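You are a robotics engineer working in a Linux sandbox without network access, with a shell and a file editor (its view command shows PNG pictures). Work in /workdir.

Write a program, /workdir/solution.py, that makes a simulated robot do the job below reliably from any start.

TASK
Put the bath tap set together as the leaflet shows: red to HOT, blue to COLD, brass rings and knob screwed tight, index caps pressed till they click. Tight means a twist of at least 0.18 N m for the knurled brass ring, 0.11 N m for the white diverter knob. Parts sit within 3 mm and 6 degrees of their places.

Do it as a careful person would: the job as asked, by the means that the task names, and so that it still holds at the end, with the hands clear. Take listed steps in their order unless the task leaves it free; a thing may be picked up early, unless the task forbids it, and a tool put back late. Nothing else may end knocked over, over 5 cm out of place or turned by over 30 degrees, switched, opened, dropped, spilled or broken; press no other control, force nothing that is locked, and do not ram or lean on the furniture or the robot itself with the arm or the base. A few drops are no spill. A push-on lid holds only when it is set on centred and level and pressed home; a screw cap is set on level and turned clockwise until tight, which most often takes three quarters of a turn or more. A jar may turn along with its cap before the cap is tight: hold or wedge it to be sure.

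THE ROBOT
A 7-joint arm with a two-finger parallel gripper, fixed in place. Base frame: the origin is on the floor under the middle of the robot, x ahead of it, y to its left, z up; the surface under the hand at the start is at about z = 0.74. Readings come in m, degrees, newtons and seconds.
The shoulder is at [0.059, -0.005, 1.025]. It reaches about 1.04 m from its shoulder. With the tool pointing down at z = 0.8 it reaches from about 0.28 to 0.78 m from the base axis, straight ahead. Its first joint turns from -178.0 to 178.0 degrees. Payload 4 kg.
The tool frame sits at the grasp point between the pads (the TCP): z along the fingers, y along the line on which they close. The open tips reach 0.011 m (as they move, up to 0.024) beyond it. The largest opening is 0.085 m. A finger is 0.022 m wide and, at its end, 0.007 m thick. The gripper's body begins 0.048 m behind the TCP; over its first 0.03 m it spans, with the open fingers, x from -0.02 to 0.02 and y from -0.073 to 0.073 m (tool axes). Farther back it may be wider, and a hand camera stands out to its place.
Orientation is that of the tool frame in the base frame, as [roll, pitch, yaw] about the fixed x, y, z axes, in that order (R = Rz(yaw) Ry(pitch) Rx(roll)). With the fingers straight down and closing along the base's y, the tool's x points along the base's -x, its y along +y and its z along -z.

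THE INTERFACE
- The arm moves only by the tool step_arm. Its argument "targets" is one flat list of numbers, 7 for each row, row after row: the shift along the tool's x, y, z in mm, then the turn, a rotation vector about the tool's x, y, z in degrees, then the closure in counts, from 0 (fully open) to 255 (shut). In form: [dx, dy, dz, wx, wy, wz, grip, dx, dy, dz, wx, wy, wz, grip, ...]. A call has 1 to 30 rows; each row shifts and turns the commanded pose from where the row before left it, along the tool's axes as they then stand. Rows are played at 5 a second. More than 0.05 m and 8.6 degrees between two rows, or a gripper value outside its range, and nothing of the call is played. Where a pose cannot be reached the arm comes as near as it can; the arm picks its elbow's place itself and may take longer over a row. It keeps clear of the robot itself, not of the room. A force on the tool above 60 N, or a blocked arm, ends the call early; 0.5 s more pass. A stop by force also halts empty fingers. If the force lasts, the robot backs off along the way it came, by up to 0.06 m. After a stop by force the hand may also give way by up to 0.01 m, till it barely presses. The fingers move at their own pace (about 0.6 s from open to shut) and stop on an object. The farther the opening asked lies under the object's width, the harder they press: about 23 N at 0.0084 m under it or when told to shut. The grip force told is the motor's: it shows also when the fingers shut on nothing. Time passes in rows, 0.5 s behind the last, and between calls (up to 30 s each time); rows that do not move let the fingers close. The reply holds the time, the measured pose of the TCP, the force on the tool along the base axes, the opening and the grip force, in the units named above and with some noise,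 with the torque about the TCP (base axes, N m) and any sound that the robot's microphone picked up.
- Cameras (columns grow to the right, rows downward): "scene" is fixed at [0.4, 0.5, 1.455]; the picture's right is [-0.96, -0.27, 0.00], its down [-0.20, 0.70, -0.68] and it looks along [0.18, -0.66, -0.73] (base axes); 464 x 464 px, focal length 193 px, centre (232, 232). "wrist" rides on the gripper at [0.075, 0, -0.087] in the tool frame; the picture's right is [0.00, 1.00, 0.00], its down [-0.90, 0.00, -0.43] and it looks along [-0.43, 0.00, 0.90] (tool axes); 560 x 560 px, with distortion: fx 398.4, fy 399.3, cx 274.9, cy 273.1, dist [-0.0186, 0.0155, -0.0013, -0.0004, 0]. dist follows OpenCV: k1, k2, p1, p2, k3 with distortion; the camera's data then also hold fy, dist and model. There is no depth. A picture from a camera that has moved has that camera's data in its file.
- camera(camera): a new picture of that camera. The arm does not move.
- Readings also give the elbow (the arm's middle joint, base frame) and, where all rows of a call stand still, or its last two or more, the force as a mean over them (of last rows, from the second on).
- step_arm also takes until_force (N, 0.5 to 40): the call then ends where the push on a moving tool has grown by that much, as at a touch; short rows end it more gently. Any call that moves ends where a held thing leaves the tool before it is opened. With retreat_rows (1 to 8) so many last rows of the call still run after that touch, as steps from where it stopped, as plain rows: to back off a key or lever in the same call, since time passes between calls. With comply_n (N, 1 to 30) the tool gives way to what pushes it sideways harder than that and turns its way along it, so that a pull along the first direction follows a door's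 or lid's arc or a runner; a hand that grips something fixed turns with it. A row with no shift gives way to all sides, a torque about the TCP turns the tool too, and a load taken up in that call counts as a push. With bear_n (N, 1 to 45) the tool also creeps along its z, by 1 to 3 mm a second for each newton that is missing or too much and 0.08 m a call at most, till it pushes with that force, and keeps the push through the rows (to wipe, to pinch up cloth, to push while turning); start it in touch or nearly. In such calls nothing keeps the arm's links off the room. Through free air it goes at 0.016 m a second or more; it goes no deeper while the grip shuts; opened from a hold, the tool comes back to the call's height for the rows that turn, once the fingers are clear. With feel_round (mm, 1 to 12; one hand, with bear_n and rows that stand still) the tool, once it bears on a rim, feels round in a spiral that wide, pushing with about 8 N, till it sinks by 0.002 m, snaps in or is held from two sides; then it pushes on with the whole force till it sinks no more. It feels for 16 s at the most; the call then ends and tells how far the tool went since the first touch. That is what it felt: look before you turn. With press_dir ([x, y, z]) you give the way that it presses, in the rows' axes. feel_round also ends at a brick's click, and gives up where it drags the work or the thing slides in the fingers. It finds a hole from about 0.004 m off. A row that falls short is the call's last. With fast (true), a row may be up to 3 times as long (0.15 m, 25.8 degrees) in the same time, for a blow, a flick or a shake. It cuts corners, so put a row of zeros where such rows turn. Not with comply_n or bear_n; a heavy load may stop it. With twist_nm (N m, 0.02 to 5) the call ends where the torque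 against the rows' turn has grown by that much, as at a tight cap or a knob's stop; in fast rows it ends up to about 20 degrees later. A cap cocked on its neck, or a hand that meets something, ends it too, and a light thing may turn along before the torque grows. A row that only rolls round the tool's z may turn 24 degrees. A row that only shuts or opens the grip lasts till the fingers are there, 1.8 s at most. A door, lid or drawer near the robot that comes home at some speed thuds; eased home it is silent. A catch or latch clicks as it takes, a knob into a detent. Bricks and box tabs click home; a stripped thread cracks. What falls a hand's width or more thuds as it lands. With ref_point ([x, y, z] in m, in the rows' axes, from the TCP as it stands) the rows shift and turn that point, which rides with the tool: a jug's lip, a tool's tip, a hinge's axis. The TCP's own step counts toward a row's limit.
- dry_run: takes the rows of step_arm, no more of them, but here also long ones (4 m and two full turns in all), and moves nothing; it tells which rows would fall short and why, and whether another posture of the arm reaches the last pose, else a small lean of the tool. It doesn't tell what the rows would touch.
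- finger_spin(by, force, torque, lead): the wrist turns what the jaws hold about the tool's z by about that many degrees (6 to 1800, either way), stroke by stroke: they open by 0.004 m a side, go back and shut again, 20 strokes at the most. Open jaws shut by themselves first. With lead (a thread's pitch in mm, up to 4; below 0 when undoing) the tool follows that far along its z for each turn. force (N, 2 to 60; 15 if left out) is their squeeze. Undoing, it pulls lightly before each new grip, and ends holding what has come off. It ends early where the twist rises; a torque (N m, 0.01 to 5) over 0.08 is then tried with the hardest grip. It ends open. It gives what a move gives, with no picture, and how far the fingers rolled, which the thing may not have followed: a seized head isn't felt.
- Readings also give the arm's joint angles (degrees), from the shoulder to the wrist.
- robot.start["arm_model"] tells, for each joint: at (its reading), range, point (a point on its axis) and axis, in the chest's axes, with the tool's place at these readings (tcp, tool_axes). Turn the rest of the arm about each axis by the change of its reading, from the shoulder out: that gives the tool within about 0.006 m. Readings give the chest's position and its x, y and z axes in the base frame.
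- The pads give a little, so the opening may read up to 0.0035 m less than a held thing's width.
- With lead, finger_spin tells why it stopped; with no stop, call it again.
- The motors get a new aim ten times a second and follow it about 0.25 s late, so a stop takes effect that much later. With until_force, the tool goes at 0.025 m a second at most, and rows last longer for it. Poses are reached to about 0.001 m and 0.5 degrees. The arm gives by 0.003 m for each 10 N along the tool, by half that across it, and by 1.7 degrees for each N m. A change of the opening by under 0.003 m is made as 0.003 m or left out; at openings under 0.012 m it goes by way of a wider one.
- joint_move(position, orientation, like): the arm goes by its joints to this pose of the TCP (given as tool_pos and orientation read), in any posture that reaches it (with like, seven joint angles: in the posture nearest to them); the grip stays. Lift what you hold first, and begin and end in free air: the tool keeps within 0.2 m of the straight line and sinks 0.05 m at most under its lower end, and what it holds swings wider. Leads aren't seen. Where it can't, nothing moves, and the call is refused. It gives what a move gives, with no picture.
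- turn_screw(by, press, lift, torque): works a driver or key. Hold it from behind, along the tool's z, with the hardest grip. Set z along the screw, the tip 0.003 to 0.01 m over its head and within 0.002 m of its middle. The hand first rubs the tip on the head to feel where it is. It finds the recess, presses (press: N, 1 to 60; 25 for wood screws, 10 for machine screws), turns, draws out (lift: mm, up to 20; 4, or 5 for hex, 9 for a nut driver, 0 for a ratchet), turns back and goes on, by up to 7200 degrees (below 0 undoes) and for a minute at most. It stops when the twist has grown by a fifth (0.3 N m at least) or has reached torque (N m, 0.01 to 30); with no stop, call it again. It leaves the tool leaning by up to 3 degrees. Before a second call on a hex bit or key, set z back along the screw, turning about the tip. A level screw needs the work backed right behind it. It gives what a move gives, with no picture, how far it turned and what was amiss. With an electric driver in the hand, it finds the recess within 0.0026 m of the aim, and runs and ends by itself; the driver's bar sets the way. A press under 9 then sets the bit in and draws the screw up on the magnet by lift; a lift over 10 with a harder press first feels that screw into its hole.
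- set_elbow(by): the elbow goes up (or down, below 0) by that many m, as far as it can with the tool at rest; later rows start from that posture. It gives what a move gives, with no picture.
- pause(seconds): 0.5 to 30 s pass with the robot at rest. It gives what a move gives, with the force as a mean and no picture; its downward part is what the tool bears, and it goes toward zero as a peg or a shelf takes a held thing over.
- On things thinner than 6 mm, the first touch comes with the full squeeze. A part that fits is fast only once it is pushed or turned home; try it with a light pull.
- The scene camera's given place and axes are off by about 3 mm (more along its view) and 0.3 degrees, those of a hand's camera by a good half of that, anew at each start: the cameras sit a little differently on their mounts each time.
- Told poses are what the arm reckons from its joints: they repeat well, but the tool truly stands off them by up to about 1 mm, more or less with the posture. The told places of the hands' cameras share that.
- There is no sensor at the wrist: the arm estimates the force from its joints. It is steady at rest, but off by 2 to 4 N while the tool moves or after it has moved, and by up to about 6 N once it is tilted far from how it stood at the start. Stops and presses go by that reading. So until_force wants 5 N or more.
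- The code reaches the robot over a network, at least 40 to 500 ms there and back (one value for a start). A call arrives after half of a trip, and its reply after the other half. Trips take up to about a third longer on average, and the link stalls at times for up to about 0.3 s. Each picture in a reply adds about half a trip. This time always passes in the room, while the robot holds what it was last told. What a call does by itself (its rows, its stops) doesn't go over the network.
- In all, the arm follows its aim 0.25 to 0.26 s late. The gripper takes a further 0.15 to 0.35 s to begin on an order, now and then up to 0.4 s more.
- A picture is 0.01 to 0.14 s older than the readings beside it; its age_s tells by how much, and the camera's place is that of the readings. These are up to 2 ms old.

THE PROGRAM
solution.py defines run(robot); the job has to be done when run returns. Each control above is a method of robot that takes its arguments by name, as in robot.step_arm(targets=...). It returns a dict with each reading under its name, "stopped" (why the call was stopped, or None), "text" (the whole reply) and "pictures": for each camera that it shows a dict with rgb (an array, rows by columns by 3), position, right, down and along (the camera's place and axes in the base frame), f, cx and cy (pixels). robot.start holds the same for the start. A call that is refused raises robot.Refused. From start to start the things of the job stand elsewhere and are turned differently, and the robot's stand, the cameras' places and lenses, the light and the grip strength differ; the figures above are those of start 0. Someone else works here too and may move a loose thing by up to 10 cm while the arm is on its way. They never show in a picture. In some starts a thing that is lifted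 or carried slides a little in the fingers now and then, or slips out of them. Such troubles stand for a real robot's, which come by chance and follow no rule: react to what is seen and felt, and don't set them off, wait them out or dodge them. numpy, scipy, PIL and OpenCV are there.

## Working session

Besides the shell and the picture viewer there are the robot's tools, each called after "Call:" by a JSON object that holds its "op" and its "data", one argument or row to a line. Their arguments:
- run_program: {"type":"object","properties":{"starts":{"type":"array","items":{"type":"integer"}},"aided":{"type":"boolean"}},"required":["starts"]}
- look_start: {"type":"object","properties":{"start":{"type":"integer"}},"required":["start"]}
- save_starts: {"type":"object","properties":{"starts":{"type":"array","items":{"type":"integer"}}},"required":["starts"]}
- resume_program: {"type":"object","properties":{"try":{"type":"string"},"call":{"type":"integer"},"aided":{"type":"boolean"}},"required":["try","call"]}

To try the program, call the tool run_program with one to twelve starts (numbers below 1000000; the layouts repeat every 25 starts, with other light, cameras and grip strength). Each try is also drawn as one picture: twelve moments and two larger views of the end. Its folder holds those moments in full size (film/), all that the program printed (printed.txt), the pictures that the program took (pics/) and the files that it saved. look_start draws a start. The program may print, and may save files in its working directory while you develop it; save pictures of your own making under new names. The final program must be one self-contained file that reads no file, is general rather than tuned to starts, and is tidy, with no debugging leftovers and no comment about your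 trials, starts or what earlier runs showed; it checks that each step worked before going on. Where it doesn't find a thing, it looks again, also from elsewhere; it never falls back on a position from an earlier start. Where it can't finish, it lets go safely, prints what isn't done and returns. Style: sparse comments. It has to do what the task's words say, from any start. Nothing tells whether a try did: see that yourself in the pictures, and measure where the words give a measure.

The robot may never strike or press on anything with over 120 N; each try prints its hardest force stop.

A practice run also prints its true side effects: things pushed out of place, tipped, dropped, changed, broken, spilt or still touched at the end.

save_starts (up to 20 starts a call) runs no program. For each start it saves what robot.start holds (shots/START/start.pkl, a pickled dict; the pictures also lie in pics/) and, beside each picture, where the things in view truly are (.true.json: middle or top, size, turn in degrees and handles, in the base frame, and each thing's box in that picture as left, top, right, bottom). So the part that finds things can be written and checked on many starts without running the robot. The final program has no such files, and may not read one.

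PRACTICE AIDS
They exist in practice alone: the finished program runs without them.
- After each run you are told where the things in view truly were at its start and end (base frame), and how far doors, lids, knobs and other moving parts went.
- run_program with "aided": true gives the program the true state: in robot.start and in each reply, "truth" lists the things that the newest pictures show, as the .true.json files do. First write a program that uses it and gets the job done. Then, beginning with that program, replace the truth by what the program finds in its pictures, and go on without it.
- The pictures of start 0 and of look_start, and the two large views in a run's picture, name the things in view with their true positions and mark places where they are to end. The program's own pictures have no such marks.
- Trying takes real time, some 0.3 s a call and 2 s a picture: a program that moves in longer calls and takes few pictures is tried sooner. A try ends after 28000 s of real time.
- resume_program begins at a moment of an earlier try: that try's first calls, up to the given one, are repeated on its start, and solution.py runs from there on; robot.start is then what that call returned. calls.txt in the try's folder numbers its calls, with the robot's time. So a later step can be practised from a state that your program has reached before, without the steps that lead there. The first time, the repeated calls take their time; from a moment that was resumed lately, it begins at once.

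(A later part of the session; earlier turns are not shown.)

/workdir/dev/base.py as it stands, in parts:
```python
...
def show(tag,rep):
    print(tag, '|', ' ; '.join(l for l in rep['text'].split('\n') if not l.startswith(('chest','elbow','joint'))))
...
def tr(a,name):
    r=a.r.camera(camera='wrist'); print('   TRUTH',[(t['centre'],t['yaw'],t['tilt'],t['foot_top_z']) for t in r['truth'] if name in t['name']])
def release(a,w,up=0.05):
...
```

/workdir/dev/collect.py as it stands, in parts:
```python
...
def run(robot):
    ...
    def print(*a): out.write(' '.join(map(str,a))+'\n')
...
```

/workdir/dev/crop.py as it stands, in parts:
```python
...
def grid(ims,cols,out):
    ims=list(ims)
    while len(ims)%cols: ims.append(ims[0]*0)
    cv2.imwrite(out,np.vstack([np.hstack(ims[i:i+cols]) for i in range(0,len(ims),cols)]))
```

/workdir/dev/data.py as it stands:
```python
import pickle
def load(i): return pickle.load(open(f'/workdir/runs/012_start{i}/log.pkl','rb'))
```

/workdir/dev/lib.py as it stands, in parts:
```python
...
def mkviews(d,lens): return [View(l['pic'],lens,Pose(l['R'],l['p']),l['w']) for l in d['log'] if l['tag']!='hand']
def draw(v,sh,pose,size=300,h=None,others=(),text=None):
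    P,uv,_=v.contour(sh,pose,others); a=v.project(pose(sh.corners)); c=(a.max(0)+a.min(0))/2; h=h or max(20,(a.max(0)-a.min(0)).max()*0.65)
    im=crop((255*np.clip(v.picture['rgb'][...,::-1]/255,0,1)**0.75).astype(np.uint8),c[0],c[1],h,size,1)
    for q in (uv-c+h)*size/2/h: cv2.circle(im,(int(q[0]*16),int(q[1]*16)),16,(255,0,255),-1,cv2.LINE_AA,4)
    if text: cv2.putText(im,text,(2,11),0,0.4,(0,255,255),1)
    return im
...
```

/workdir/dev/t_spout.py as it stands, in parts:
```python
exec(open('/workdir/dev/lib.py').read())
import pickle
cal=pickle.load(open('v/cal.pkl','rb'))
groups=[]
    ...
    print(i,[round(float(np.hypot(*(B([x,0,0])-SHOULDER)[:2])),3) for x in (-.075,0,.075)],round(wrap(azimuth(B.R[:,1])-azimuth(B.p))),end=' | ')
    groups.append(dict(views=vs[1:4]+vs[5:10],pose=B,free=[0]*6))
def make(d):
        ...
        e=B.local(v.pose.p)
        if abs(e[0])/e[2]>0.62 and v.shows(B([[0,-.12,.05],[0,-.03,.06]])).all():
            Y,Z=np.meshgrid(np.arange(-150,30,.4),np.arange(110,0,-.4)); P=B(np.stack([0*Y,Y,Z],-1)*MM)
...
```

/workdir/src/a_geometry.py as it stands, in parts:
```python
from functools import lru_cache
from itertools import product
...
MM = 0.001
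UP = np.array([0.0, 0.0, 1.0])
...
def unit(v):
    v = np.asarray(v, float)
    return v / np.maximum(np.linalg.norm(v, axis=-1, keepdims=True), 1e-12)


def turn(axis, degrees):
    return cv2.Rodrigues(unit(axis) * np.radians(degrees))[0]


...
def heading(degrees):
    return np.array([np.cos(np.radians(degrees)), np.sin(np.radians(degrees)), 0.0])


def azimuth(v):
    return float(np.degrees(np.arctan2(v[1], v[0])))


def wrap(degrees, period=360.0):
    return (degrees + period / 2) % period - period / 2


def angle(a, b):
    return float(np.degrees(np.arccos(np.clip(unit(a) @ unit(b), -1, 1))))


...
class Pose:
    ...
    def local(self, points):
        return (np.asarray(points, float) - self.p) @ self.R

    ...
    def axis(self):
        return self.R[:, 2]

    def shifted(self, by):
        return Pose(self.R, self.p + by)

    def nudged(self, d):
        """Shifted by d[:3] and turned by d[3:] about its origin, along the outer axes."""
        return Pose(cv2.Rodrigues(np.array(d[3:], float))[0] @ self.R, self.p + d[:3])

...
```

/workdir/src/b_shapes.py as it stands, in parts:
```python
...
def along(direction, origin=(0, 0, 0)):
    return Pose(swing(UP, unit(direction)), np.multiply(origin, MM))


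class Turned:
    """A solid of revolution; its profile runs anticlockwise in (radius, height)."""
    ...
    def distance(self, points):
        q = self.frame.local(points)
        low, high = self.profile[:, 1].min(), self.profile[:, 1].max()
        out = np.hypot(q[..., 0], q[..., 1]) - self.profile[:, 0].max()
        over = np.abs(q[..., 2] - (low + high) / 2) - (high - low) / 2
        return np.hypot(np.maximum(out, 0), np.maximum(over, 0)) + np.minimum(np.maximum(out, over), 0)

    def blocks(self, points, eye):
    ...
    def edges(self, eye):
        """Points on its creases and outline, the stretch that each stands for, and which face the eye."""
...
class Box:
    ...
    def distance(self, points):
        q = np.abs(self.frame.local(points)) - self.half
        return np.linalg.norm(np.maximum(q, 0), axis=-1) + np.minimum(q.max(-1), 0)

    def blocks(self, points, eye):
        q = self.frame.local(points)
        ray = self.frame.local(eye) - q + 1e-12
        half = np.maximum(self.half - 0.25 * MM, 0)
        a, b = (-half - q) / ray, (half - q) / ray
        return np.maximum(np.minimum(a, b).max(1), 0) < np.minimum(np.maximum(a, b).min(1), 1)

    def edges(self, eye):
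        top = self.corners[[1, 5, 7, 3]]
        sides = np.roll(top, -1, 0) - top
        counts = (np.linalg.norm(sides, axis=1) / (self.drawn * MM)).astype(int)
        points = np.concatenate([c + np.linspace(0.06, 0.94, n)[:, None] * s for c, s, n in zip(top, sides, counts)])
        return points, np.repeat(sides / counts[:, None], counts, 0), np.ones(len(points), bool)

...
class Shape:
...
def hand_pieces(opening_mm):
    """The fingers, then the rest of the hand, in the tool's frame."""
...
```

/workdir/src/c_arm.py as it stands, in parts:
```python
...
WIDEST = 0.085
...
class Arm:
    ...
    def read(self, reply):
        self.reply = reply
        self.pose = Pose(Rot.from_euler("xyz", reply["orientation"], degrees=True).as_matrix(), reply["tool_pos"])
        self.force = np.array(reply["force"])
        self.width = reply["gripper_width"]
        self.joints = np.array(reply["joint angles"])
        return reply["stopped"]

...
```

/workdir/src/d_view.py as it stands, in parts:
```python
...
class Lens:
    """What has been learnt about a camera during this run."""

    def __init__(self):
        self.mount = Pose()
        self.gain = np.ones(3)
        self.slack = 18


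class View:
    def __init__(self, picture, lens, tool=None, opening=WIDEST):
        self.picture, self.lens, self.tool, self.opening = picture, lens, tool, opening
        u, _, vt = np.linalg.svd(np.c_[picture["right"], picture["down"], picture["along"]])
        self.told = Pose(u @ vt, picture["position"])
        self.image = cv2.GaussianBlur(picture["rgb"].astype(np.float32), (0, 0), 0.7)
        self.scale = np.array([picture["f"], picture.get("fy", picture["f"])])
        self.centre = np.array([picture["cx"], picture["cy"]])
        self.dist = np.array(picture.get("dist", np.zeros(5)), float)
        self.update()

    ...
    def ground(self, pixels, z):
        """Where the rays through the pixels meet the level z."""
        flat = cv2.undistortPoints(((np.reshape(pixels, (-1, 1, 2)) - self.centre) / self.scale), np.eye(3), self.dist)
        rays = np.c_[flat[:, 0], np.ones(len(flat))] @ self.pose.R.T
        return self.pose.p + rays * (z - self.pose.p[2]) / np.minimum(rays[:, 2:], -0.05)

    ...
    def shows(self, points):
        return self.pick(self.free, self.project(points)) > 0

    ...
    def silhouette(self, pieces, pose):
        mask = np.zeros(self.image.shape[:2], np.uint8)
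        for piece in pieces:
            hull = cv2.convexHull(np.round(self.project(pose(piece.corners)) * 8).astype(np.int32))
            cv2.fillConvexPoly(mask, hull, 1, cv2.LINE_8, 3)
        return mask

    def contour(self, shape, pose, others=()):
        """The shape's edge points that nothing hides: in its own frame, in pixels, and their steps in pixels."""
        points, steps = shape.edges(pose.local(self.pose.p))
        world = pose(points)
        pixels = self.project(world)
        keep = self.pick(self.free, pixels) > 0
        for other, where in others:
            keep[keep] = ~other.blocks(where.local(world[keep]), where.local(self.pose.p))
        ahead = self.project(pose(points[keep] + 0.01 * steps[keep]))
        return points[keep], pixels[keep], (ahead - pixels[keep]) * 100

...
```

View /workdir/v/a.png

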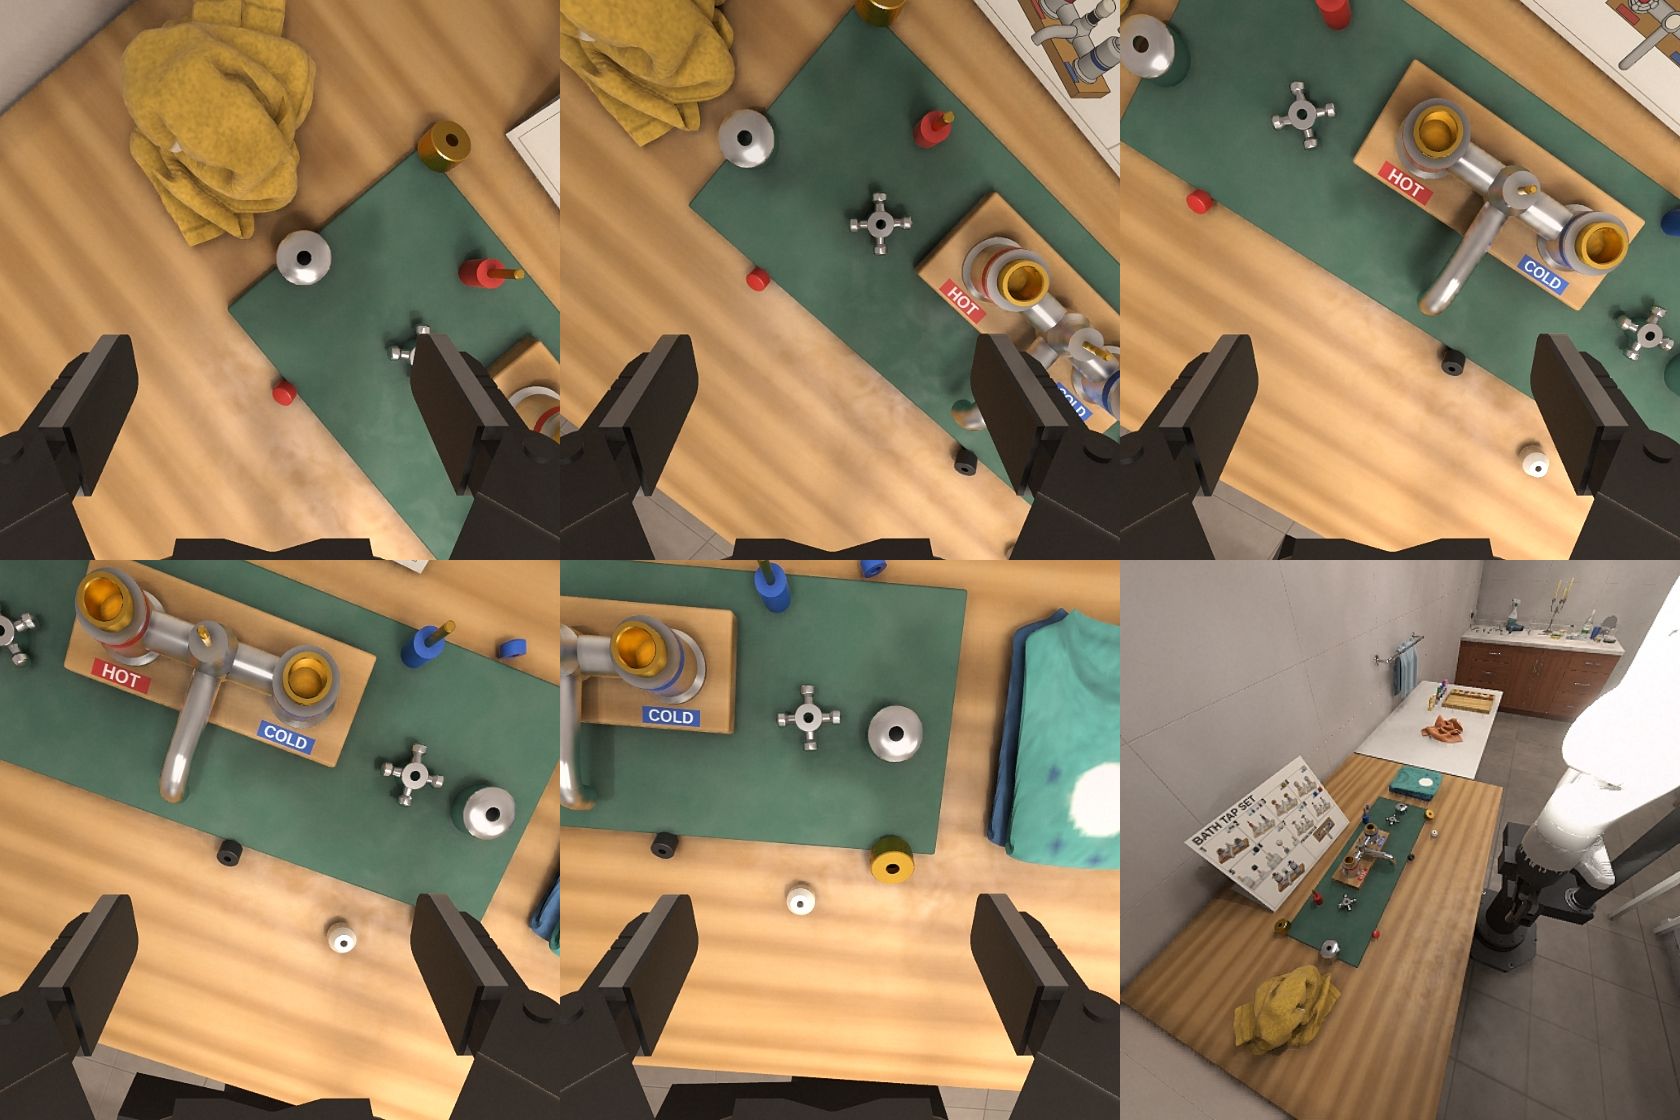

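```bash
cd /workdir && sed -i 's/views=vs\[1:4\]+vs\[5:10\]/views=vs/; s/>0.62 and/>0.45 and/' dev/t_spout.py && python3 dev/t_spout.py >/dev/null && echo ok
```

```text
ok
```

View /workdir/v/a.png

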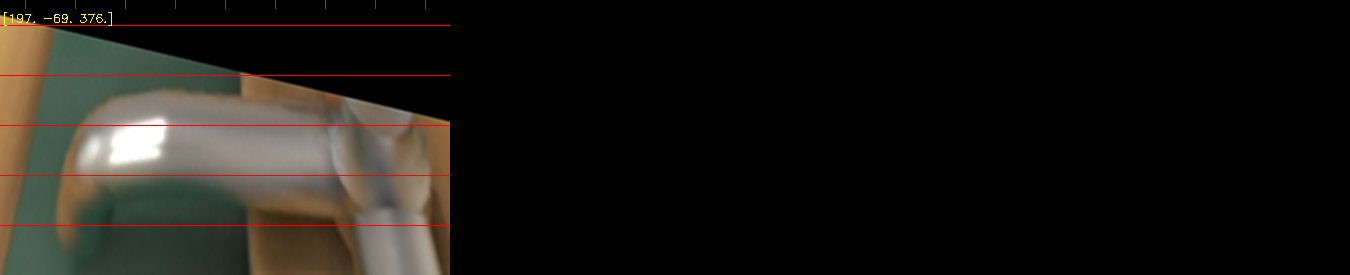

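```bash
cd /workdir && git init -q 2>/dev/null; mv src/d_view.py src/e_view.py && cat > src/d_things.py <<'EOF'
# ---------------------------------------------------------------- the tap set

TABLE, BOARD_TOP = 0.74, 0.75
BOARD = Shape(Box((-325, 325), (-120, 120), (-10, 0), drawn=12))
HOT, MIDDLE, COLD = -0.075, 0.0, 0.075
LABELS = {"red": np.array([HOT, -0.04, 0.022]), "blue": np.array([COLD, -0.04, 0.022])}
PLINTH = Box((-125, 125), (-50, 50), (0, 20), drawn=6)
FITTINGS = [
    *[Turned([(0, 26), (30, 26), (25.05, 31.5), (25.05, 72.1), (17.4, 72.1), (17.4, 84), (13.8, 84), (13.8, 58), (0, 58)],
             Pose(p=(x, 0, 0)), crease=30) for x in (HOT, COLD)],
    *[Box((x / MM - 25, x / MM + 25), (-47, -33), (20, 22.4), drawn=3) for x in (HOT, COLD)],
    rod(14, 60, 78.4), Turned([(0, 78.4), (2.9, 78.4), (2.9, 103.5), (1.5, 105), (0, 105)], crease=60),
    rod(15, -50, 50, along((1, 0, 0), (0, 0, 48)), False), rod(20, 26, 60, drawn=False),
    rod(11.5, 0, 112, along((0, -1, 0.08), (0, 0, 44)), False),
    rod(12, 0, 32, along((0, -0.3, -1), (0, -110, 57)), False)]
BODY = Shape(PLINTH, *FITTINGS)


class Kind:
    """A sort of part. Its origin is the middle of its foot; `bands` are where to grip: radius, from, to."""

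    def __init__(self, name, shape, colours, bands, foot, rests, period=0):
        self.name, self.shape, self.colours, self.rests, self.period = name, shape, colours, rests, period
        self.bands = np.array(bands) * MM
        self.foot = foot * MM
        self.height = shape.corners[:, 2].max()


def cartridge(colour):
    stem = Turned([(0, 35.7), (3.95, 35.7), (3.95, 74.3), (3.1, 76), (0, 76)], crease=70)
    return Kind(f"{colour} cartridge", Shape(rod(12.5, 0, 35.7), stem), {colour: 1, "brass": 0.7},
                [(3.95, 40, 72), (12.5, 0, 35)], 12.5, (0, 90))


def index_cap(colour):
    dome = Turned([(4.4, 0), (10.4, 0), (10.4, 10.5), (7, 12.3), (0, 13), (0, 8), (4.4, 8)], crease=45)
    return Kind(f"{colour} index cap", Shape(dome), {colour: 1}, [(10.4, 0, 10.5)], 10.4, (0, 90, 180))


def cross_handle():
    spoke = [(0, 11.5), (3.4, 11.5), (3.4, 19.5), (5.2, 22), (5.2, 26), (4.1, 27), (0, 27)]
    spokes = [Turned(spoke, along(heading(90 * i), (0, 0, 17)), crease=80) for i in range(4)]
    hub = Turned([(4.4, 0), (11.8, 0), (11.8, 24), (4.4, 24)])
    return Kind("cross handle", Shape(hub, *spokes), {"grey": 1, "white": 1, "dark": 0.3, "green": -0.2, "wood": -0.4},
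                [(18.3, 12, 22)], 11.8, (0, 180), period=90)


RED_CARTRIDGE, BLUE_CARTRIDGE = cartridge("red"), cartridge("blue")
RED_CAP, BLUE_CAP = index_cap("red"), index_cap("blue")
HANDLE = cross_handle()
RING = Kind("brass ring", Shape(Turned([(18, 0), (20.4, 0), (20.4, 21.3), (6.35, 21.3), (6.35, 18.5), (18, 18.5)])),
            {"brass": 1, "white": 0.3, "dark": 0.2, "green": -0.3, "wood": -0.4}, [(20.4, 0, 21)], 20.4, (0, 90, 180))
SHROUD = Kind("chrome shroud",
              Shape(Turned([(22, 0), (24, 0), (24, 25.7), (17, 30), (6.35, 31), (6.35, 28), (22, 24)], crease=30)),
              {"grey": 1, "white": 1, "dark": 0.3, "green": -0.1, "wood": -0.2}, [(24, 0, 25)], 24, (0, 90, 180))
COLLAR = Kind("black collar", Shape(Turned([(3.5, 0), (10.8, 0), (10.8, 16), (3.5, 16)])),
              {"dark": 1, "grey": 0.4}, [(10.8, 0, 16)], 10.8, (0, 90))
KNOB = Kind("white knob",
            Shape(Turned([(3, 0), (8.9, 0), (13.9, 8), (13.9, 20.3), (10.2, 23.9), (0, 25), (0, 12), (3, 12)], crease=45)),
            {"white": 1, "grey": 0.6, "wood": -0.6}, [(13.9, 8, 20)], 8.9, (0, 90, 180))
EOF
cat > dev/t_col.py <<'EOF'
exec(open('/workdir/dev/lib.py').read())
import pickle
cal=pickle.load(open('v/cal.pkl','rb'))
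K={'red tap cartridge':RED_CARTRIDGE,'blue tap cartridge':BLUE_CARTRIDGE,'chrome shroud':SHROUD,'cross handle':HANDLE,'black diverter collar':COLLAR,'knurled brass ring':RING,'red index cap':RED_CAP,'blue index cap':BLUE_CAP,'white diverter knob':KNOB}
data={}; rng=np.random.default_rng(0); ref=[]
for i in range(12):
    d=load(i); L=Lens(); L.mount=Pose().nudged(cal[i][2]); vs=mkviews(d,L); B=Pose(cal[i][0],cal[i][1])
    b=[t for t in d['truth'] if 'board' in t['name']][0]; Bd=Pose(turn(UP,b['yaw']),[*b['centre'][:2],.75])
    out={}
    for v in vs:
        def add(n,m,k=150):
            px=v.image[(m>0)&(v.free>0)]
            if len(px): out.setdefault(n,[]).append(px[rng.integers(0,len(px),k)])
        occ=v.silhouette(BODY.pieces,B)
        for t in d['truth']:
            if t['name'] in K:
                k=K[t['name']]; P=Pose(turn(UP,t['yaw']),[*t['centre'][:2],t['foot_top_z'][0]])
                occ|=v.silhouette([rod(34,0,k.height/MM)],P)
                if t['tilt']<2 and v.shows(P.p[None])[0]: add(k.name.replace('index ','').replace('cartridge','cap'),cv2.erode(v.silhouette(k.shape.pieces[:1] if 'cart' in k.name else k.shape.pieces,P),np.ones((5,5),np.uint8)))
            elif 'yellow' in t['name']:
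                P=Pose(None,t['centre']); occ|=v.silhouette([rod(150,-30,80)],P); add('yellow',v.silhouette([rod(25,20,30)],P))
            elif 'folded' in t['name']:
                P=Pose(turn(UP,t['yaw']),t['centre']); occ|=v.silhouette([rod(160,-30,20)],P); add('teal',v.silhouette([Box((-80,80),(-100,100),(0,10))],P))
        occ=1-cv2.dilate(occ,np.ones((9,9),np.uint8))
        add('board',v.silhouette([Box((-315,315),(-110,110),(-1,0))],Bd)&occ)
        add('wood',v.silhouette([Box((-340,340),(-230,-130),(-11,-10))],Bd)&occ)
        add('base',v.silhouette([Box((-120,120),(-45,45),(19,20))],B)&(1-cv2.dilate(v.silhouette(FITTINGS,B),np.ones((13,13),np.uint8))))
    out={n:np.concatenate(x) for n,x in out.items()}
    bm,wm=np.median(out['board'],0),np.median(out['wood'],0)
    g=np.array([66,88,73])/bm; ref.append(np.r_[bm,wm*g])
    for n,x in out.items(): data.setdefault(n,[]).append(x*g)
print(np.round(ref).astype(int).T)
pickle.dump(data,open('v/col.pkl','wb'))
ims=[]
for n,x in data.items():
    x=np.concatenate(x)+4; a=np.log(x[:,0]/x[:,1]); b=np.log(x[:,1]/x[:,2]); l=x.mean(1)
    H=np.histogram2d(-b,a,bins=110,range=[(-2,1),(-1.2,1.8)])[0]; im=cv2.applyColorMap((255*np.log1p(H)/np.log1p(H.max())).astype(np.uint8),cv2.COLORMAP_INFERNO)
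    im=cv2.resize(im,(330,330),interpolation=0)
    for u in np.arange(-1,2,.5):
        cv2.line(im,(int((u+1.2)*110),0),(int((u+1.2)*110),330),(90,90,90) if u else (0,200,0)); cv2.line(im,(0,int((2-u)*110)),(330,int((2-u)*110)),(90,90,90) if u else (0,200,0))
    cv2.putText(im,n+' '+str(np.percentile(l,[2,20,50,80,98]).astype(int)),(2,12),0,.42,(255,255,255)); ims.append(im)
grid(ims,4,'v/a.png')
EOF
python3 dev/t_col.py
```

```text
[[ 47  65  69  62  80  53  51  80  70  64  52  70]
 [ 66  86  95  82 107  71  79 102  92  90  72  91]
 [ 57  74  83  70  88  58  76  84  76  77  61  77]
 [182 177 170 173 172 183 181 177 176 169 179 173]
 [137 138 132 136 137 141 139 142 140 132 135 135]
 [ 90  90  88  91  94  92  93  97  93  88  88  88]]
```

View /workdir/v/a.png

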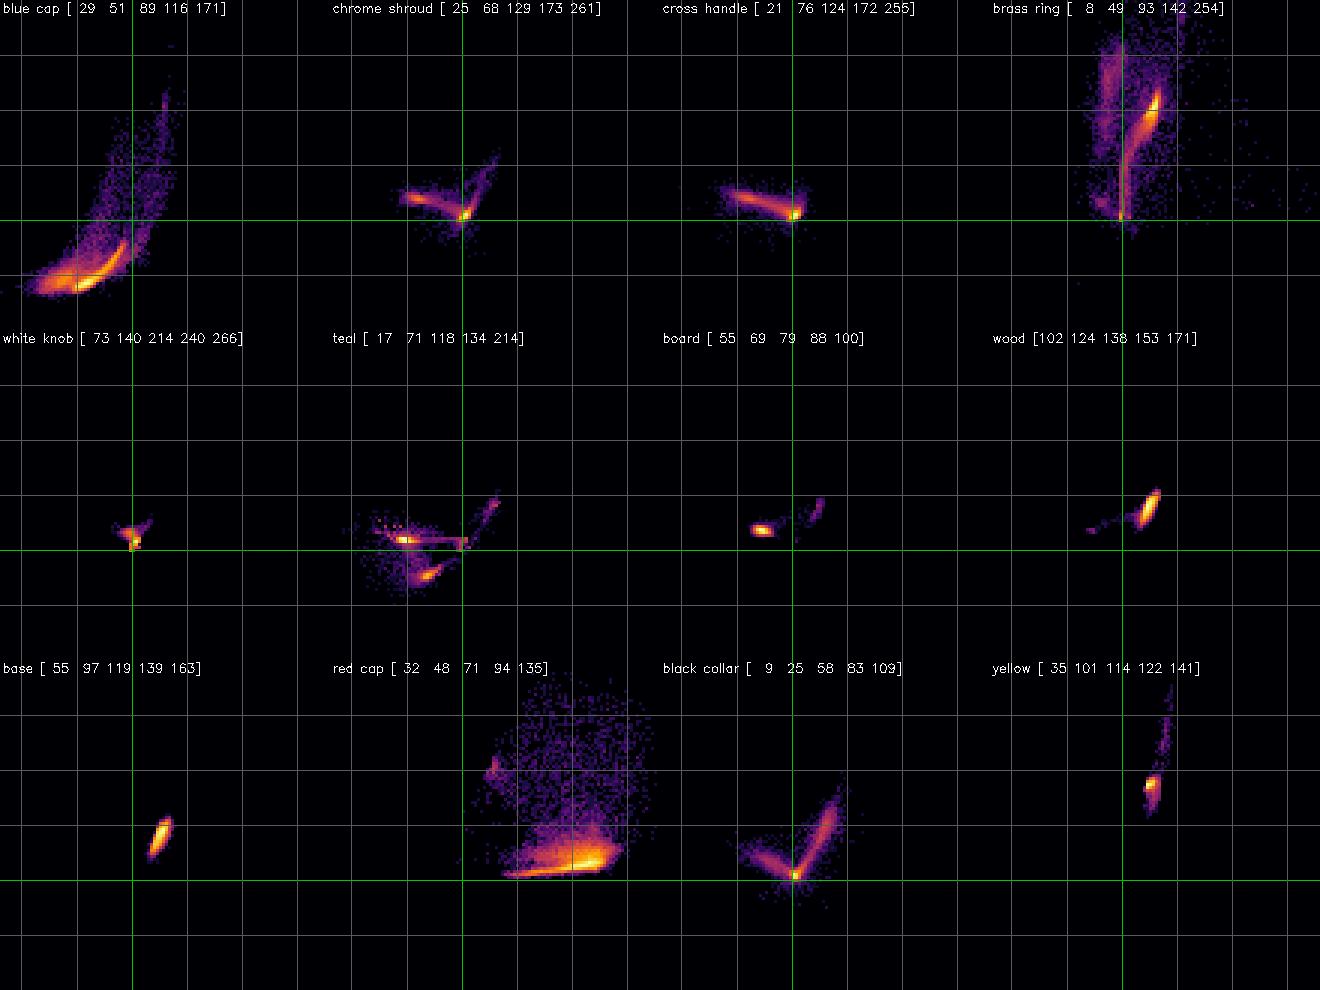

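```bash
cd /workdir && sed -i 's/^from functools import lru_cache/from copy import copy\nfrom functools import lru_cache/' src/a_geometry.py && cat > src/e_view.py <<'EOF'
# ---------------------------------------------------------------- pictures

COLOURS = ["blue", "red", "brass", "wood", "green", "other", "white", "dark", "grey"]
BOARD_COLOUR = np.array([66, 88, 73])


def classify(image):
    r, g, b = image.transpose(2, 0, 1) + 4
    warm, yellow, light = np.log(r / g), np.log(g / b), (r + g + b) / 3
    rules = [yellow < -0.17,
             (warm > 0.38) & (yellow < warm - 0.12),
             yellow > np.clip(0.4 + warm, 0.42, 0.68),
             (warm > 0.11) & (yellow > 0.14) & (light > 42) & (light < 205),
             (warm < -0.14) & (light < 115) & (light > 28),
             warm < -0.25,
             light > 175,
             light < 92]
    return np.select(rules, range(len(rules)), len(rules))


def disc(radius):
    return cv2.getStructuringElement(cv2.MORPH_ELLIPSE, (2 * radius + 1,) * 2)


class Lens:
    """What has been learnt about a camera during this run."""

    def __init__(self):
        self.mount = Pose()
        self.gain = np.ones(3)
        self.slack = 18


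class View:
    def __init__(self, picture, lens, tool=None, opening=WIDEST):
        self.lens, self.tool, self.opening = lens, tool, opening
        u, _, vt = np.linalg.svd(np.c_[picture["right"], picture["down"], picture["along"]])
        self.told = Pose(u @ vt, picture["position"])
        self.image = cv2.GaussianBlur(picture["rgb"].astype(np.float32), (0, 0), 0.7)
        self.scale = np.array([picture["f"], picture.get("fy", picture["f"])])
        self.centre = np.array([picture["cx"], picture["cy"]])
        self.dist = np.array(picture.get("dist", np.zeros(5)), float)
        self.update()

    def update(self):
        self.pose = self.told @ self.lens.mount
        self.colours = classify(cv2.GaussianBlur(self.image, (0, 0), 0.7) * self.lens.gain)
        self.free = np.pad(np.ones(np.subtract(self.colours.shape, 6), np.uint8), 3)
        if self.tool is not None:
            hand = self.silhouette(hand_pieces(round(self.opening / MM))[:11], self.tool)
            self.free &= 1 - cv2.dilate(hand, disc(self.lens.slack))

    def without(self, things, margin=2):
        """The same view, with these (pieces, pose) left out of account."""
        other = copy(self)
        for pieces, pose in things:
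            other.free = other.free & (1 - cv2.dilate(self.silhouette(pieces, pose), disc(margin)))
        return other

    def project(self, points, pose=None):
        q = (pose or self.pose).local(points)
        x, y = [np.clip(q[..., i] / np.maximum(q[..., 2], 0.01), -3, 3) for i in (0, 1)]
        k1, k2, p1, p2 = self.dist[:4]
        r = x * x + y * y
        g = 1 + k1 * np.minimum(r, 1.5) + k2 * np.minimum(r, 1.5) ** 2
        return np.stack([x * g + 2 * p1 * x * y + p2 * (r + 2 * x * x),
                         y * g + 2 * p2 * x * y + p1 * (r + 2 * y * y)], -1) * self.scale + self.centre

    def ground(self, pixels, z):
        """Where the rays through the pixels meet the level z."""
        flat = cv2.undistortPoints((np.reshape(pixels, (-1, 1, 2)) - self.centre) / self.scale, np.eye(3), self.dist)
        rays = np.c_[flat[:, 0], np.ones(len(flat))] @ self.pose.R.T
        return self.pose.p + rays * (z - self.pose.p[2]) / np.minimum(rays[:, 2:], -0.05)

    def pick(self, layer, pixels):
        at = np.clip(np.round(pixels), 0, np.subtract(layer.shape[1::-1], 1)).astype(int)
        return layer[at[..., 1], at[..., 0]]

    def shows(self, points):
        return self.pick(self.free, self.project(points)) > 0

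    def has(self, *colours):
        return np.isin(self.colours, [COLOURS.index(c) for c in colours]).astype(np.uint8) & self.free

    def blobs(self, mask):
        count, index = cv2.connectedComponents(mask)
        sizes = np.bincount(index.ravel())
        return [np.argwhere(index == i)[:, ::-1] for i in range(1, count) if sizes[i] > 40]

    def density(self, point):
        """Pixels per millimetre at that place."""
        return self.scale[0] / self.pose.local(point)[2] * MM

    def silhouette(self, pieces, pose):
        mask = np.zeros(self.image.shape[:2], np.uint8)
        for piece in pieces:
            hull = cv2.convexHull(np.round(self.project(pose(piece.corners)) * 8).astype(np.int32))
            cv2.fillConvexPoly(mask, hull, 1, cv2.LINE_8, 3)
        return mask

    def cover(self, kind, pose, shifts):
        """How much of the part's outline has its colours (in mm2) at each of the shifts, and how much is in view."""
        mask = self.silhouette(kind.shape.pieces, pose)
        x, y, w, h = cv2.boundingRect(mask)
        if not w:
            return np.zeros(len(shifts)), 0.0
        middle = pose(kind.shape.middle)
        moves = self.project(middle + shifts) - self.project(middle)
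        pad = int(np.abs(moves).max()) + 1
        window = slice(max(y - pad, 0), y + h + pad), slice(max(x - pad, 0), x + w + pad)
        worth = np.float32([kind.colours.get(c, -1) for c in COLOURS])[self.colours[window]] * self.free[window]
        sums = cv2.filter2D(worth, -1, mask[y:y + h, x:x + w].astype(np.float32), borderType=cv2.BORDER_CONSTANT)
        sums = self.pick(sums, moves + (x + w // 2 - window[1].start, y + h // 2 - window[0].start))
        return sums / self.density(middle) ** 2, (mask & self.free).sum() / self.density(middle) ** 2

    def contour(self, shape, pose, others=()):
        """The shape's edge points that nothing hides: in its own frame, in pixels, and their steps in pixels."""
        points, steps = shape.edges(pose.local(self.pose.p))
        world = pose(points)
        pixels = self.project(world)
        keep = self.pick(self.free, pixels) > 0
        for other, where in others:
            keep[keep] = ~other.blocks(where.local(world[keep]), where.local(self.pose.p))
        ahead = self.project(pose(points[keep] + 0.01 * steps[keep]))
        return points[keep], pixels[keep], (ahead - pixels[keep]) * 100

    def match(self, pixels, steps, reach):
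        """For each point: the edge's normal, how far along it the picture's edge lies, and how clear that is."""
        across = unit(steps)[:, ::-1] * [-1, 1]
        offsets = np.arange(-reach - 1, reach + 1.01, 0.5)
        spots = (pixels[:, None] + across[:, None] * offsets[:, None]).astype(np.float32)
        aside = unit(steps)[:, None].astype(np.float32)
        line = sum(cv2.remap(self.image, spots + k * aside, None, cv2.INTER_LINEAR) for k in (-1, 0, 1))
        line = np.sqrt(line * self.lens.gain / 3 + 10)
        slope = np.linalg.norm(line[:, 2:] - line[:, :-2], axis=2) * 20
        before, here, after = slope[:, :-2], slope[:, 1:-1], slope[:, 2:]
        offsets = offsets[2:-2]
        merit = ((here >= before) & (here >= after)) * self.pick(self.free, spots[:, 2:-2]) * np.minimum(here, 25)
        merit = merit * np.exp(-0.5 * (offsets / (0.6 * reach)) ** 2)
        best = np.arange(len(pixels)), merit.argmax(1)
        a, b, c = before[best], here[best], after[best]
        miss = offsets[best[1]] + np.clip(0.25 * (a - c) / np.minimum(a - 2 * b + c, -1e-6), -0.25, 0.25)
        return across, miss, np.clip((b - 3) / 12, 0, 1) * (merit[best] > 0)


def fit(shape, views, place, spread, reaches, others=(), mount=None):
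    """The values, 0 give or take `spread`, for which place(values) lays the shape on the pictures' edges.

    With `mount`, the camera's place on the hand depends on the values too."""
    values = np.zeros(len(spread))
    prior = np.diag(1 / np.square(spread))
    for reach in reaches:
        tried = values + 1e-5 * np.eye(len(values))
        pose, poses = place(values), [place(v) for v in tried]
        normal, pull = prior.copy(), -prior @ values
        for view in views:
            if mount:
                view.pose = view.told @ mount(values)
            points, pixels, steps = view.contour(shape, pose, others)
            if len(points):
                across, miss, clear = view.match(pixels, steps, reach)
                weight = clear / (1 + (miss / (0.3 * reach)) ** 2) * np.minimum(np.linalg.norm(steps, axis=1), 8) / 3
                moved = ([view.project(p(points), view.told @ mount(v)) for p, v in zip(poses, tried)] if mount
                         else view.project([p(points) for p in poses]))
                rate = ((moved - pixels) * across).sum(2) / 1e-5
                normal += (rate * weight) @ rate.T
                pull += rate @ (weight * miss)
        values = values + np.linalg.solve(normal, pull)
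    return values


def outline(shape, pose, views, others=()):
    """How many millimetres of the shape's edges the pictures bear out, and how many they should show."""
    seen, total = 0.0, 1e-6
    for view in views:
        points, pixels, steps = view.contour(shape, pose, others)
        if len(points):
            density = view.density(pose(shape.middle))
            _, miss, clear = view.match(pixels, steps, max(2, round(density)))
            length = np.linalg.norm(steps, axis=1) / density
            seen += length @ (clear * np.exp(-0.5 * (miss / (0.6 + 0.25 * density)) ** 2))
            total += length.sum()
    return seen, total


class Sighting:
    """A part at some pose, with how well the pictures agree."""

    def __init__(self, kind, pose, views, others=()):
        self.kind, self.pose = kind, pose
        covers = [view.cover(kind, pose, np.zeros((1, 3))) for view in views]
        covered, self.area = sum(c[0] for c, _ in covers), sum(a for _, a in covers)
        seen, length = outline(kind.shape, pose, views, others)
        self.colour, self.edge = covered / max(self.area, 1), seen / length
        self.score = covered / 8 + seen - 0.3 * length
        self.sure = self.area > 100 and self.colour > 0.3 and self.edge > 0.42

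    @property
    def middle(self):
        return self.pose(self.kind.shape.middle)

    @property
    def tilt(self):
        return angle(self.pose.axis, UP)
EOF
cat > src/f_world.py <<'EOF'
# ---------------------------------------------------------------- what is where

STOCK = {RED_CARTRIDGE: 1, BLUE_CARTRIDGE: 1, RING: 2, SHROUD: 2, COLLAR: 1, KNOB: 1, HANDLE: 2, RED_CAP: 1, BLUE_CAP: 1}
CELL = 0.01
GRID = np.stack([*np.meshgrid(*[np.arange(-120, 121) * CELL] * 2), np.full((241, 241), TABLE + 5 * MM)], -1)


def slid(pose):
    """For fitting something that stands flat: a shift along x and y and a turn about the vertical."""
    return lambda v: pose.nudged([v[0], v[1], 0, 0, 0, v[2]])


def level_grid(reach, step):
    steps = np.arange(-reach, reach + step / 2, step)
    return np.array([(x, y, 0) for x in steps for y in steps])


def find_board(view):
    r, g, b = view.pick(view.image, view.project(GRID)).transpose(2, 0, 1) + 4
    green = np.float32((g > 1.12 * r) & (g > b) & view.shows(GRID))
    around, best = GRID[80:161, 80:161], (0.0, None)
    for yaw in range(0, 180, 3):
        frame = Pose(turn(UP, yaw), (0, 0, BOARD_TOP))
        out = BOARD.distance(frame.local(around))
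        fits = cv2.filter2D(green, -1, np.float32((out < 0) - (0 < out) * (out < 0.04) * 1.0) / (out < 0).sum())
        row, column = np.unravel_index(fits.argmax(), fits.shape)
        if fits.max() > best[0]:
            best = fits.max(), frame.shifted(GRID[row, column] * [1, 1, 0])
    return best[1] if best[0] > 0.35 else None


class World:
    def __init__(self, board):
        self.board = board
        self.body = None
        self.clutter = np.ones(GRID.shape[:2])
        self.loose = []
        self.fitted = []

    # -- the board, the body and what stands around them

    def settle_board(self, views):
        lens = views[0].lens
        spots = self.board(level_grid(0.3, 0.01) * [1, 0.3, 1])
        shades = np.concatenate([v.pick(v.image, v.project(spots))[v.shows(spots)] for v in views])
        lens.gain = BOARD_COLOUR / np.median(shades[shades[:, 1] > shades[:, 0]], 0)
        for view in views:
            view.update()
        place = slid(self.board)
        self.board = place(fit(BOARD, views, place, [0.02, 0.02, 0.05], [25, 16, 10, 6, 4]))

    def find_body(self, views):
        """Each patch that could be a label suggests where the body stands."""
        guesses = [self.body] if self.body else []
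        for view, (colour, label) in product(views, LABELS.items()):
            for blob in view.blobs(cv2.morphologyEx(view.has(colour), cv2.MORPH_CLOSE, disc(1))):
                (x, y), sides, yaw = cv2.minAreaRect(np.float32(view.ground(blob, BOARD_TOP + label[2])[:, :2] / MM))
                if 40 < max(sides) < 60 and 9 < min(sides) < 22:
                    for flip in (0, 180):
                        R = turn(UP, yaw + flip + 90 * (sides[1] > sides[0]))
                        guess = Pose(R, np.array([x * MM, y * MM, BOARD_TOP + label[2]]) - R @ label)
                        if all(np.linalg.norm(guess.p - other.p) > 4 * MM for other in guesses):
                            guesses.append(guess)
        fits = [self.fit_body(guess, views, [12, 8, 5, 3, 2]) for guess in guesses]
        merit, pose = max(fits, key=lambda f: f[0], default=(0, None))
        if merit > 0:
            self.body = pose
        return merit > 0

    def fit_body(self, guess, views, reaches):
        place = slid(Pose(guess.R, (*guess.p[:2], self.level(guess.p, False))))
        views = [view.without(self.fitted_pieces(guess), 4) for view in views]
        pose = place(fit(BODY, views, place, [0.01, 0.01, 0.1], reaches))
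        seen, length = outline(BODY, pose, views)
        return seen - 0.35 * length - 20, pose

    def calibrate(self, views):
        """Finds the camera's true place on the hand, together with the body's pose."""
        def mount(v):
            return Pose().nudged(v[3:])
        place, lens = slid(self.body), views[0].lens
        values = fit(BODY, views, place, [0.01, 0.01, 0.1] + [0.003] * 3 + [0.004] * 3, [9, 7, 5, 4, 3, 2, 2], mount=mount)
        self.body, lens.mount, lens.slack = place(values), mount(values), 4
        for view in views:
            view.update()

    def map_clutter(self, views):
        """Signed distance from the large patches beside the board that no picture shows to be bare table."""
        seen, bare = False, BOARD.distance(self.board.local(GRID)) < CELL
        for view in views:
            view = view.without([(BODY.pieces, self.body)])
            wood = cv2.blur(np.float32(view.has("wood")), (5, 5))
            seen, bare = seen | view.shows(GRID), bare | (view.pick(wood, view.project(GRID)) > 0.9)
        taken = cv2.morphologyEx(np.uint8(seen & ~bare), cv2.MORPH_CLOSE, disc(1))
        taken = cv2.morphologyEx(taken, cv2.MORPH_OPEN, disc(3))
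        outside, inside = [cv2.distanceTransform(m, cv2.DIST_L2, 5) for m in (1 - taken, taken)]
        self.clutter = (outside - inside) * CELL

    def from_clutter(self, points):
        """Whatever stands around is taken to lean away from the board, as the leaflet does."""
        q = self.board.local(points)
        away = unit(np.stack([q[..., 0] - np.clip(q[..., 0], -0.22, 0.22), q[..., 1], 0 * q[..., 2]], -1))
        foot = self.board(q - away * np.clip(q[..., 2:], 0, 0.27) / 2)
        at = np.clip(np.round(foot[..., :2] / CELL).astype(int) + 120, 0, 240)
        return np.maximum(self.clutter[at[..., 1], at[..., 0]], q[..., 2] - 0.27)

    def level(self, point, plinth=True):
        """The height of what a thing would stand on there."""
        if plinth and PLINTH.distance(self.body.local(point) * [1, 1, 0] + 0.01 * UP) < 0:
            return self.body.p[2] + 22 * MM
        return BOARD_TOP if BOARD.distance(self.board.local(point) * [1, 1, 0] - 0.005 * UP) < 0 else TABLE

    def fitted_pieces(self, body):
        return [(kind.shape.pieces, body @ pose) for kind, pose in self.fitted]

    # -- the loose parts

    def rest(self, kind, R, middle, level):
        low = (kind.shape.corners @ R[2]).min()
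        return Pose(R, (*(middle - R @ kind.shape.middle)[:2], level - low))

    def attitudes(self, kind, spot):
        """Levels and orientations in which a part could lie there; the flat ones come marked."""
        levels = sorted({self.level(spot + shift) for shift in level_grid(kind.shape.size, kind.shape.size)})
        spins = [turn(UP, a) for a in range(0, kind.period or 1, 15)]
        for level, tilt in product(levels, kind.rests):
            for R in [turn(heading(a), tilt) for a in range(0, 360, 30)] if tilt % 180 else [turn([1, 0, 0], tilt)]:
                yield from ((level, R @ spin, True) for spin in spins)
        if len(levels) > 1 or kind in (KNOB, HANDLE):
            for tilt, a, spin in product((25, 55, 125, 155), range(0, 360, 45), spins[::2]):
                yield levels[0], turn(heading(a), tilt) @ spin, False

    def refine(self, kind, pose, level, flat, views):
        middle, lying = pose(kind.shape.middle), abs(pose.axis[2]) < 0.1

        def place(v):
            R = cv2.Rodrigues(v[3:])[0] @ pose.R
            return self.rest(kind, R, middle + v[:3], level).shifted(v[2] * UP)
        lean = 0.25 if not flat else 0.02 if lying else 1e-6
        spread = [0.01, 0.01, 1e-6 if flat else 0.5 * MM, lean, lean, 0.3]
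        density = np.mean([view.density(middle) for view in views])
        reaches = [max(2, round(mm * density)) for mm in (4, 3, 2, 1.5, 1, 1)]
        found = Sighting(kind, place(fit(kind.shape, views, place, spread, reaches)), views)
        found.score *= 1 if flat else 0.95
        return found

    def recognise(self, kind, spot, views, tries):
        """The best way to lay a part of this kind on what the pictures show near the spot."""
        shifts, guesses = level_grid(0.02, 2 * MM), []
        for level, R, flat in self.attitudes(kind, spot):
            pose = self.rest(kind, R, spot, level)
            cover = sum(view.cover(kind, pose, shifts)[0] for view in views)
            guesses.append((cover.max(), pose.shifted(shifts[cover.argmax()]), level, flat))
        guesses.sort(key=lambda g: -g[0])
        classes, chosen = [], []
        for cover, pose, level, flat in guesses:
            group = flat, level, round(pose.axis[2], 1) if flat else pose.axis[2] > 0
            if cover > 0.5 * guesses[0][0] > 0 and classes.count(group) < (1 if abs(pose.axis[2]) > 0.99 else tries):
                classes.append(group)
                chosen.append(self.refine(kind, pose, level, flat, views))
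        return max(chosen, key=lambda s: s.score, default=None)

    def spots(self, views):
        """Where the pictures show something that is neither board nor table, and its share of each colour."""
        spots = []
        for view in views:
            mask = cv2.morphologyEx(view.free - view.has("green", "wood"), cv2.MORPH_OPEN, disc(2))
            for blob in view.blobs(mask):
                spot = view.ground(blob.mean(0), BOARD_TOP + 0.01)[0]
                area = len(blob) / view.density(spot) ** 2
                if 80 < area < 7000 and self.from_clutter(spot) > 0 and BOARD.distance(self.board.local(spot)) < 0.3:
                    shares = np.bincount(view.pick(view.colours, blob), minlength=len(COLOURS)) / len(blob)
                    spots.append((angle(view.pose.p - spot, UP), spot, dict(zip(COLOURS, shares))))
        return [s[1:] for s in sorted(spots, key=lambda s: s[0])]

    def observe(self, views, near=None):
        """Updates the loose parts from the pictures: all that they show, or closely those near a place."""
        views = [view.without([(FITTINGS, self.body), *self.fitted_pieces(self.body)], 3) for view in views]
        found, tried = [], []
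        for spot, shares in self.spots(views):
            close = near is not None and np.linalg.norm((spot - near)[:2]) < 0.03
            showing = [view for view in views if view.shows(spot)]
            if (not showing or any(np.linalg.norm(spot - other) < 0.008 for other in tried)
                    or any(s.kind.shape.distance(s.pose.local(spot)) < 0.008 for s in found)):
                continue
            tried.append(spot)
            if near is not None and not close:
                known = [s for s in self.loose if s.kind.shape.distance(s.pose.local(spot)) < 0.01]
                if known and Sighting(known[0].kind, known[0].pose, showing).colour > 0.2:
                    found.append(known[0])
                    continue
            showing = [view.without([(s.kind.shape.pieces, s.pose) for s in found]) for view in showing[:3]]
            kinds = [k for k in STOCK if sum(shares[c] * worth for c, worth in k.colours.items()) > 0.45]
            options = [self.recognise(kind, spot, showing, 3 if close else 1) for kind in kinds]
            best = max(filter(None, options), key=lambda s: s.score, default=None)
            if best and best.sure:
                found.append(best)
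        found.sort(key=lambda s: -s.edge)
        unseen = [s for s in self.loose if s not in found and not any(view.shows(s.middle) for view in views)]
        self.loose = []
        for s in found + unseen:
            if [t.kind for t in self.loose].count(s.kind) + [k for k, _ in self.fitted].count(s.kind) < STOCK[s.kind]:
                self.loose.append(s)
EOF
python3 - <<'EOF'
import re
s=open('/workdir/dev/lib.py').read()
s=s.replace("v.picture['rgb'][...,::-1]/255","v.image[...,::-1]*v.lens.gain[::-1]/255")
s+='''
K={'red tap cartridge':RED_CARTRIDGE,'blue tap cartridge':BLUE_CARTRIDGE,'chrome shroud':SHROUD,'cross handle':HANDLE,'black diverter collar':COLLAR,'knurled brass ring':RING,'red index cap':RED_CAP,'blue index cap':BLUE_CAP,'white diverter knob':KNOB}
def setup(i):
    d=load(i); L=Lens(); vs=mkviews(d,L)
    W=World(find_board(View(d['start']['pictures']['scene'],Lens()))); W.settle_board(vs[:5]); ok=W.find_body(vs[:5]); W.calibrate(vs[1:4]+vs[5:10])
    for v in vs: v.update()
    W.settle_board(vs[:5]); W.map_clutter(vs[:5]); return d,vs,W
def versus(s,d):
    t=min([t for t in d['truth'] if t['name'] in K],key=lambda t:np.linalg.norm(s.middle-t['centre']))
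    return t,K[t['name']] is s.kind,np.linalg.norm(s.middle-t['centre'])*1000,s.tilt-t['tilt']
'''
open('/workdir/dev/lib.py','w').write(s)
EOF
cat > dev/t_survey.py <<'EOF'
exec(open('/workdir/dev/lib.py').read())
for i in map(int,sys.argv[1:]):
    t0=time.time(); d,vs,W=setup(i); t1=time.time()
    b=[t for t in d['truth'] if 'board' in t['name']][0]; y=[t for t in d['truth'] if 'body' in t['name']][0]
    W.observe(vs[:5]); t2=time.time()
    print(i,'board',((W.board.p-b['centre'])[:2]*1000).round(),round(wrap(azimuth(W.board.R[:,0])-b['yaw'],180),1),'body',((W.body([0,-.04,0])-y['centre'])[:2]*1000).round(1),'t %.1f %.1f'%(t1-t0,t2-t1),'n',len(W.loose),'min c %.2f e %.2f'%(min(s.colour for s in W.loose),min(s.edge for s in W.loose)))
    got=[]
    for s in W.loose:
        t,ok,e,dt=versus(s,d); got.append(t)
        if not ok or e>3 or abs(dt)>5: print('   ',s.kind.name,'<>' if not ok else '','%.1f mm tilt %.0f/%d c %.2f e %.2f'%(e,s.tilt,t['tilt'],s.colour,s.edge))
    for t in d['truth']:
        if t['name'] in K and t not in got: print('    missing',t['name'],t['tilt'],[int(v.shows(np.array(t['centre']))) for v in vs[:5]])
EOF
export OMP_NUM_THREADS=1; python3 dev/t_survey.py 0 1 2 3 4 5 > v/o1.txt 2>&1 & OMP_NUM_THREADS=1 python3 dev/t_survey.py 6 7 8 9 10 11 > v/o2.txt 2>&1; wait; cat v/o1.txt v/o2.txt
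```

```text
0 board [ 0. -0.] 0.2 body [0.5 0.6] t 3.8 19.4 n 11 min c 0.70 e 0.53
    chrome shroud <> 93.9 mm tilt 91/0 c 0.78 e 0.53
    missing chrome shroud 22 [0, 0, 1, 1, 1]
    missing black diverter collar 0 [1, 1, 1, 1, 0]
1 board [-1.  1.] 0.3 body [-0.9 -0.5] t 3.2 16.5 n 11 min c 0.71 e 0.70
    blue index cap  1.1 mm tilt 180/0 c 0.94 e 0.70
    missing black diverter collar 0 [0, 1, 1, 1, 0]
2 board [0. 0.] -0.3 body [0.3 0.3] t 3.2 16.6 n 11 min c 0.49 e 0.70
    blue index cap  1.1 mm tilt 180/0 c 0.89 e 0.70
    missing chrome shroud 14 [0, 0, 0, 1, 1]
3 board [-1. -0.] 0.2 body [-0.8 -0.1] t 3.3 13.0 n 11 min c 0.48 e 0.67
    blue index cap  0.9 mm tilt 180/0 c 0.93 e 0.67
    missing knurled brass ring 0 [1, 1, 0, 0, 0]
4 board [-0. -0.] -0.4 body [ 0.1 -0.2] t 2.9 14.9 n 12 min c 0.67 e 0.70
5 board [ 1. -0.] -0.3 body [0.2 0.3] t 3.7 15.8 n 12 min c 0.31 e 0.49
    cross handle <> 320.2 mm tilt 50/0 c 1.00 e 1.00
    blue index cap  0.6 mm tilt 180/0 c 0.84 e 0.66
    chrome shroud  4.0 mm tilt 0/19 c 0.55 e 0.49
    missing cross handle 0 [0, 0, 1, 1, 1]
Traceback (most recent call last):
  File "/workdir/dev/t_survey.py", line 3, in <module>
    t0=time.time(); d,vs,W=setup(i); t1=time.time()
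                           ~~~~~^^^
  File "<string>", line 51, in setup
  File "/workdir/src/f_world.py", line 82, in calibrate
    values = fit(BODY, views, place, [0.01, 0.01, 0.1] + [0.003] * 3 + [0.004] * 3, [9, 7, 5, 4, 3, 2, 2], mount=mount)
  File "/workdir/src/e_view.py", line 154, in fit
    pose, poses = place(values), [place(v) for v in tried]
                  ~~~~~^^^^^^^^
  File "/workdir/src/f_world.py", line 10, in <lambda>
    return lambda v: pose.nudged([v[0], v[1], 0, 0, 0, v[2]])
                     ^^^^^^^^^^^
AttributeError: 'NoneType' object has no attribute 'nudged'
```

```bash
cd /workdir && cat >> dev/lib.py <<'EOF'
PAL=np.uint8([(255,80,0),(0,0,255),(0,220,255),(90,130,180),(60,110,40),(255,0,255),(255,255,255),(30,30,30),(150,150,150)])
def cmap(v): return (PAL[v.colours]*(0.5+0.5*v.free[...,None])).astype(np.uint8)
def rgb(v): return np.clip(v.image*v.lens.gain,0,255)[...,::-1].astype(np.uint8)
EOF
cat > dev/t1.py <<'EOF'
exec(open('/workdir/dev/lib.py').read())
ims=[];i2=[]
for i,j in ((6,2),(0,3),(2,3),(3,1),(5,3)):
    d=load(i); L=Lens(); vs=mkviews(d,L)
    W=World(find_board(View(d['start']['pictures']['scene'],Lens()))); W.settle_board(vs[:5])
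    if i==6:
        y=[t for t in d['truth'] if 'body' in t['name']][0]; p=np.array(y['centre'])+0.04*heading(y['yaw']+90); p[2]=.75; B=Pose(turn(UP,y['yaw']),p); print(y, W.fit_body(B,vs[:5],[5,3,2])[0])
    else: d,vs,W=setup(i)
    im=rgb(vs[j])
    if i!=6:
        for q in vs[j].project(GRID[W.clutter<0]): 
            if np.abs(q).max()<2000: cv2.circle(im,(int(q[0]),int(q[1])),2,(255,0,255),-1)
    ims.append(cv2.resize(im,(340,340))); i2.append(cv2.resize(cmap(vs[j]),(340,340),interpolation=0))
grid(ims+i2,5,'v/a.png')
EOF
python3 dev/t1.py
```

```text
{'name': 'bath tap body', 'centre': [0.199, -0.533, 0.802], 'size': [0.25, 0.18, 0.105], 'yaw': -99.0, 'tilt': 0, 'foot_top_z': [0.75, 0.855]} 190.7374930444439
```

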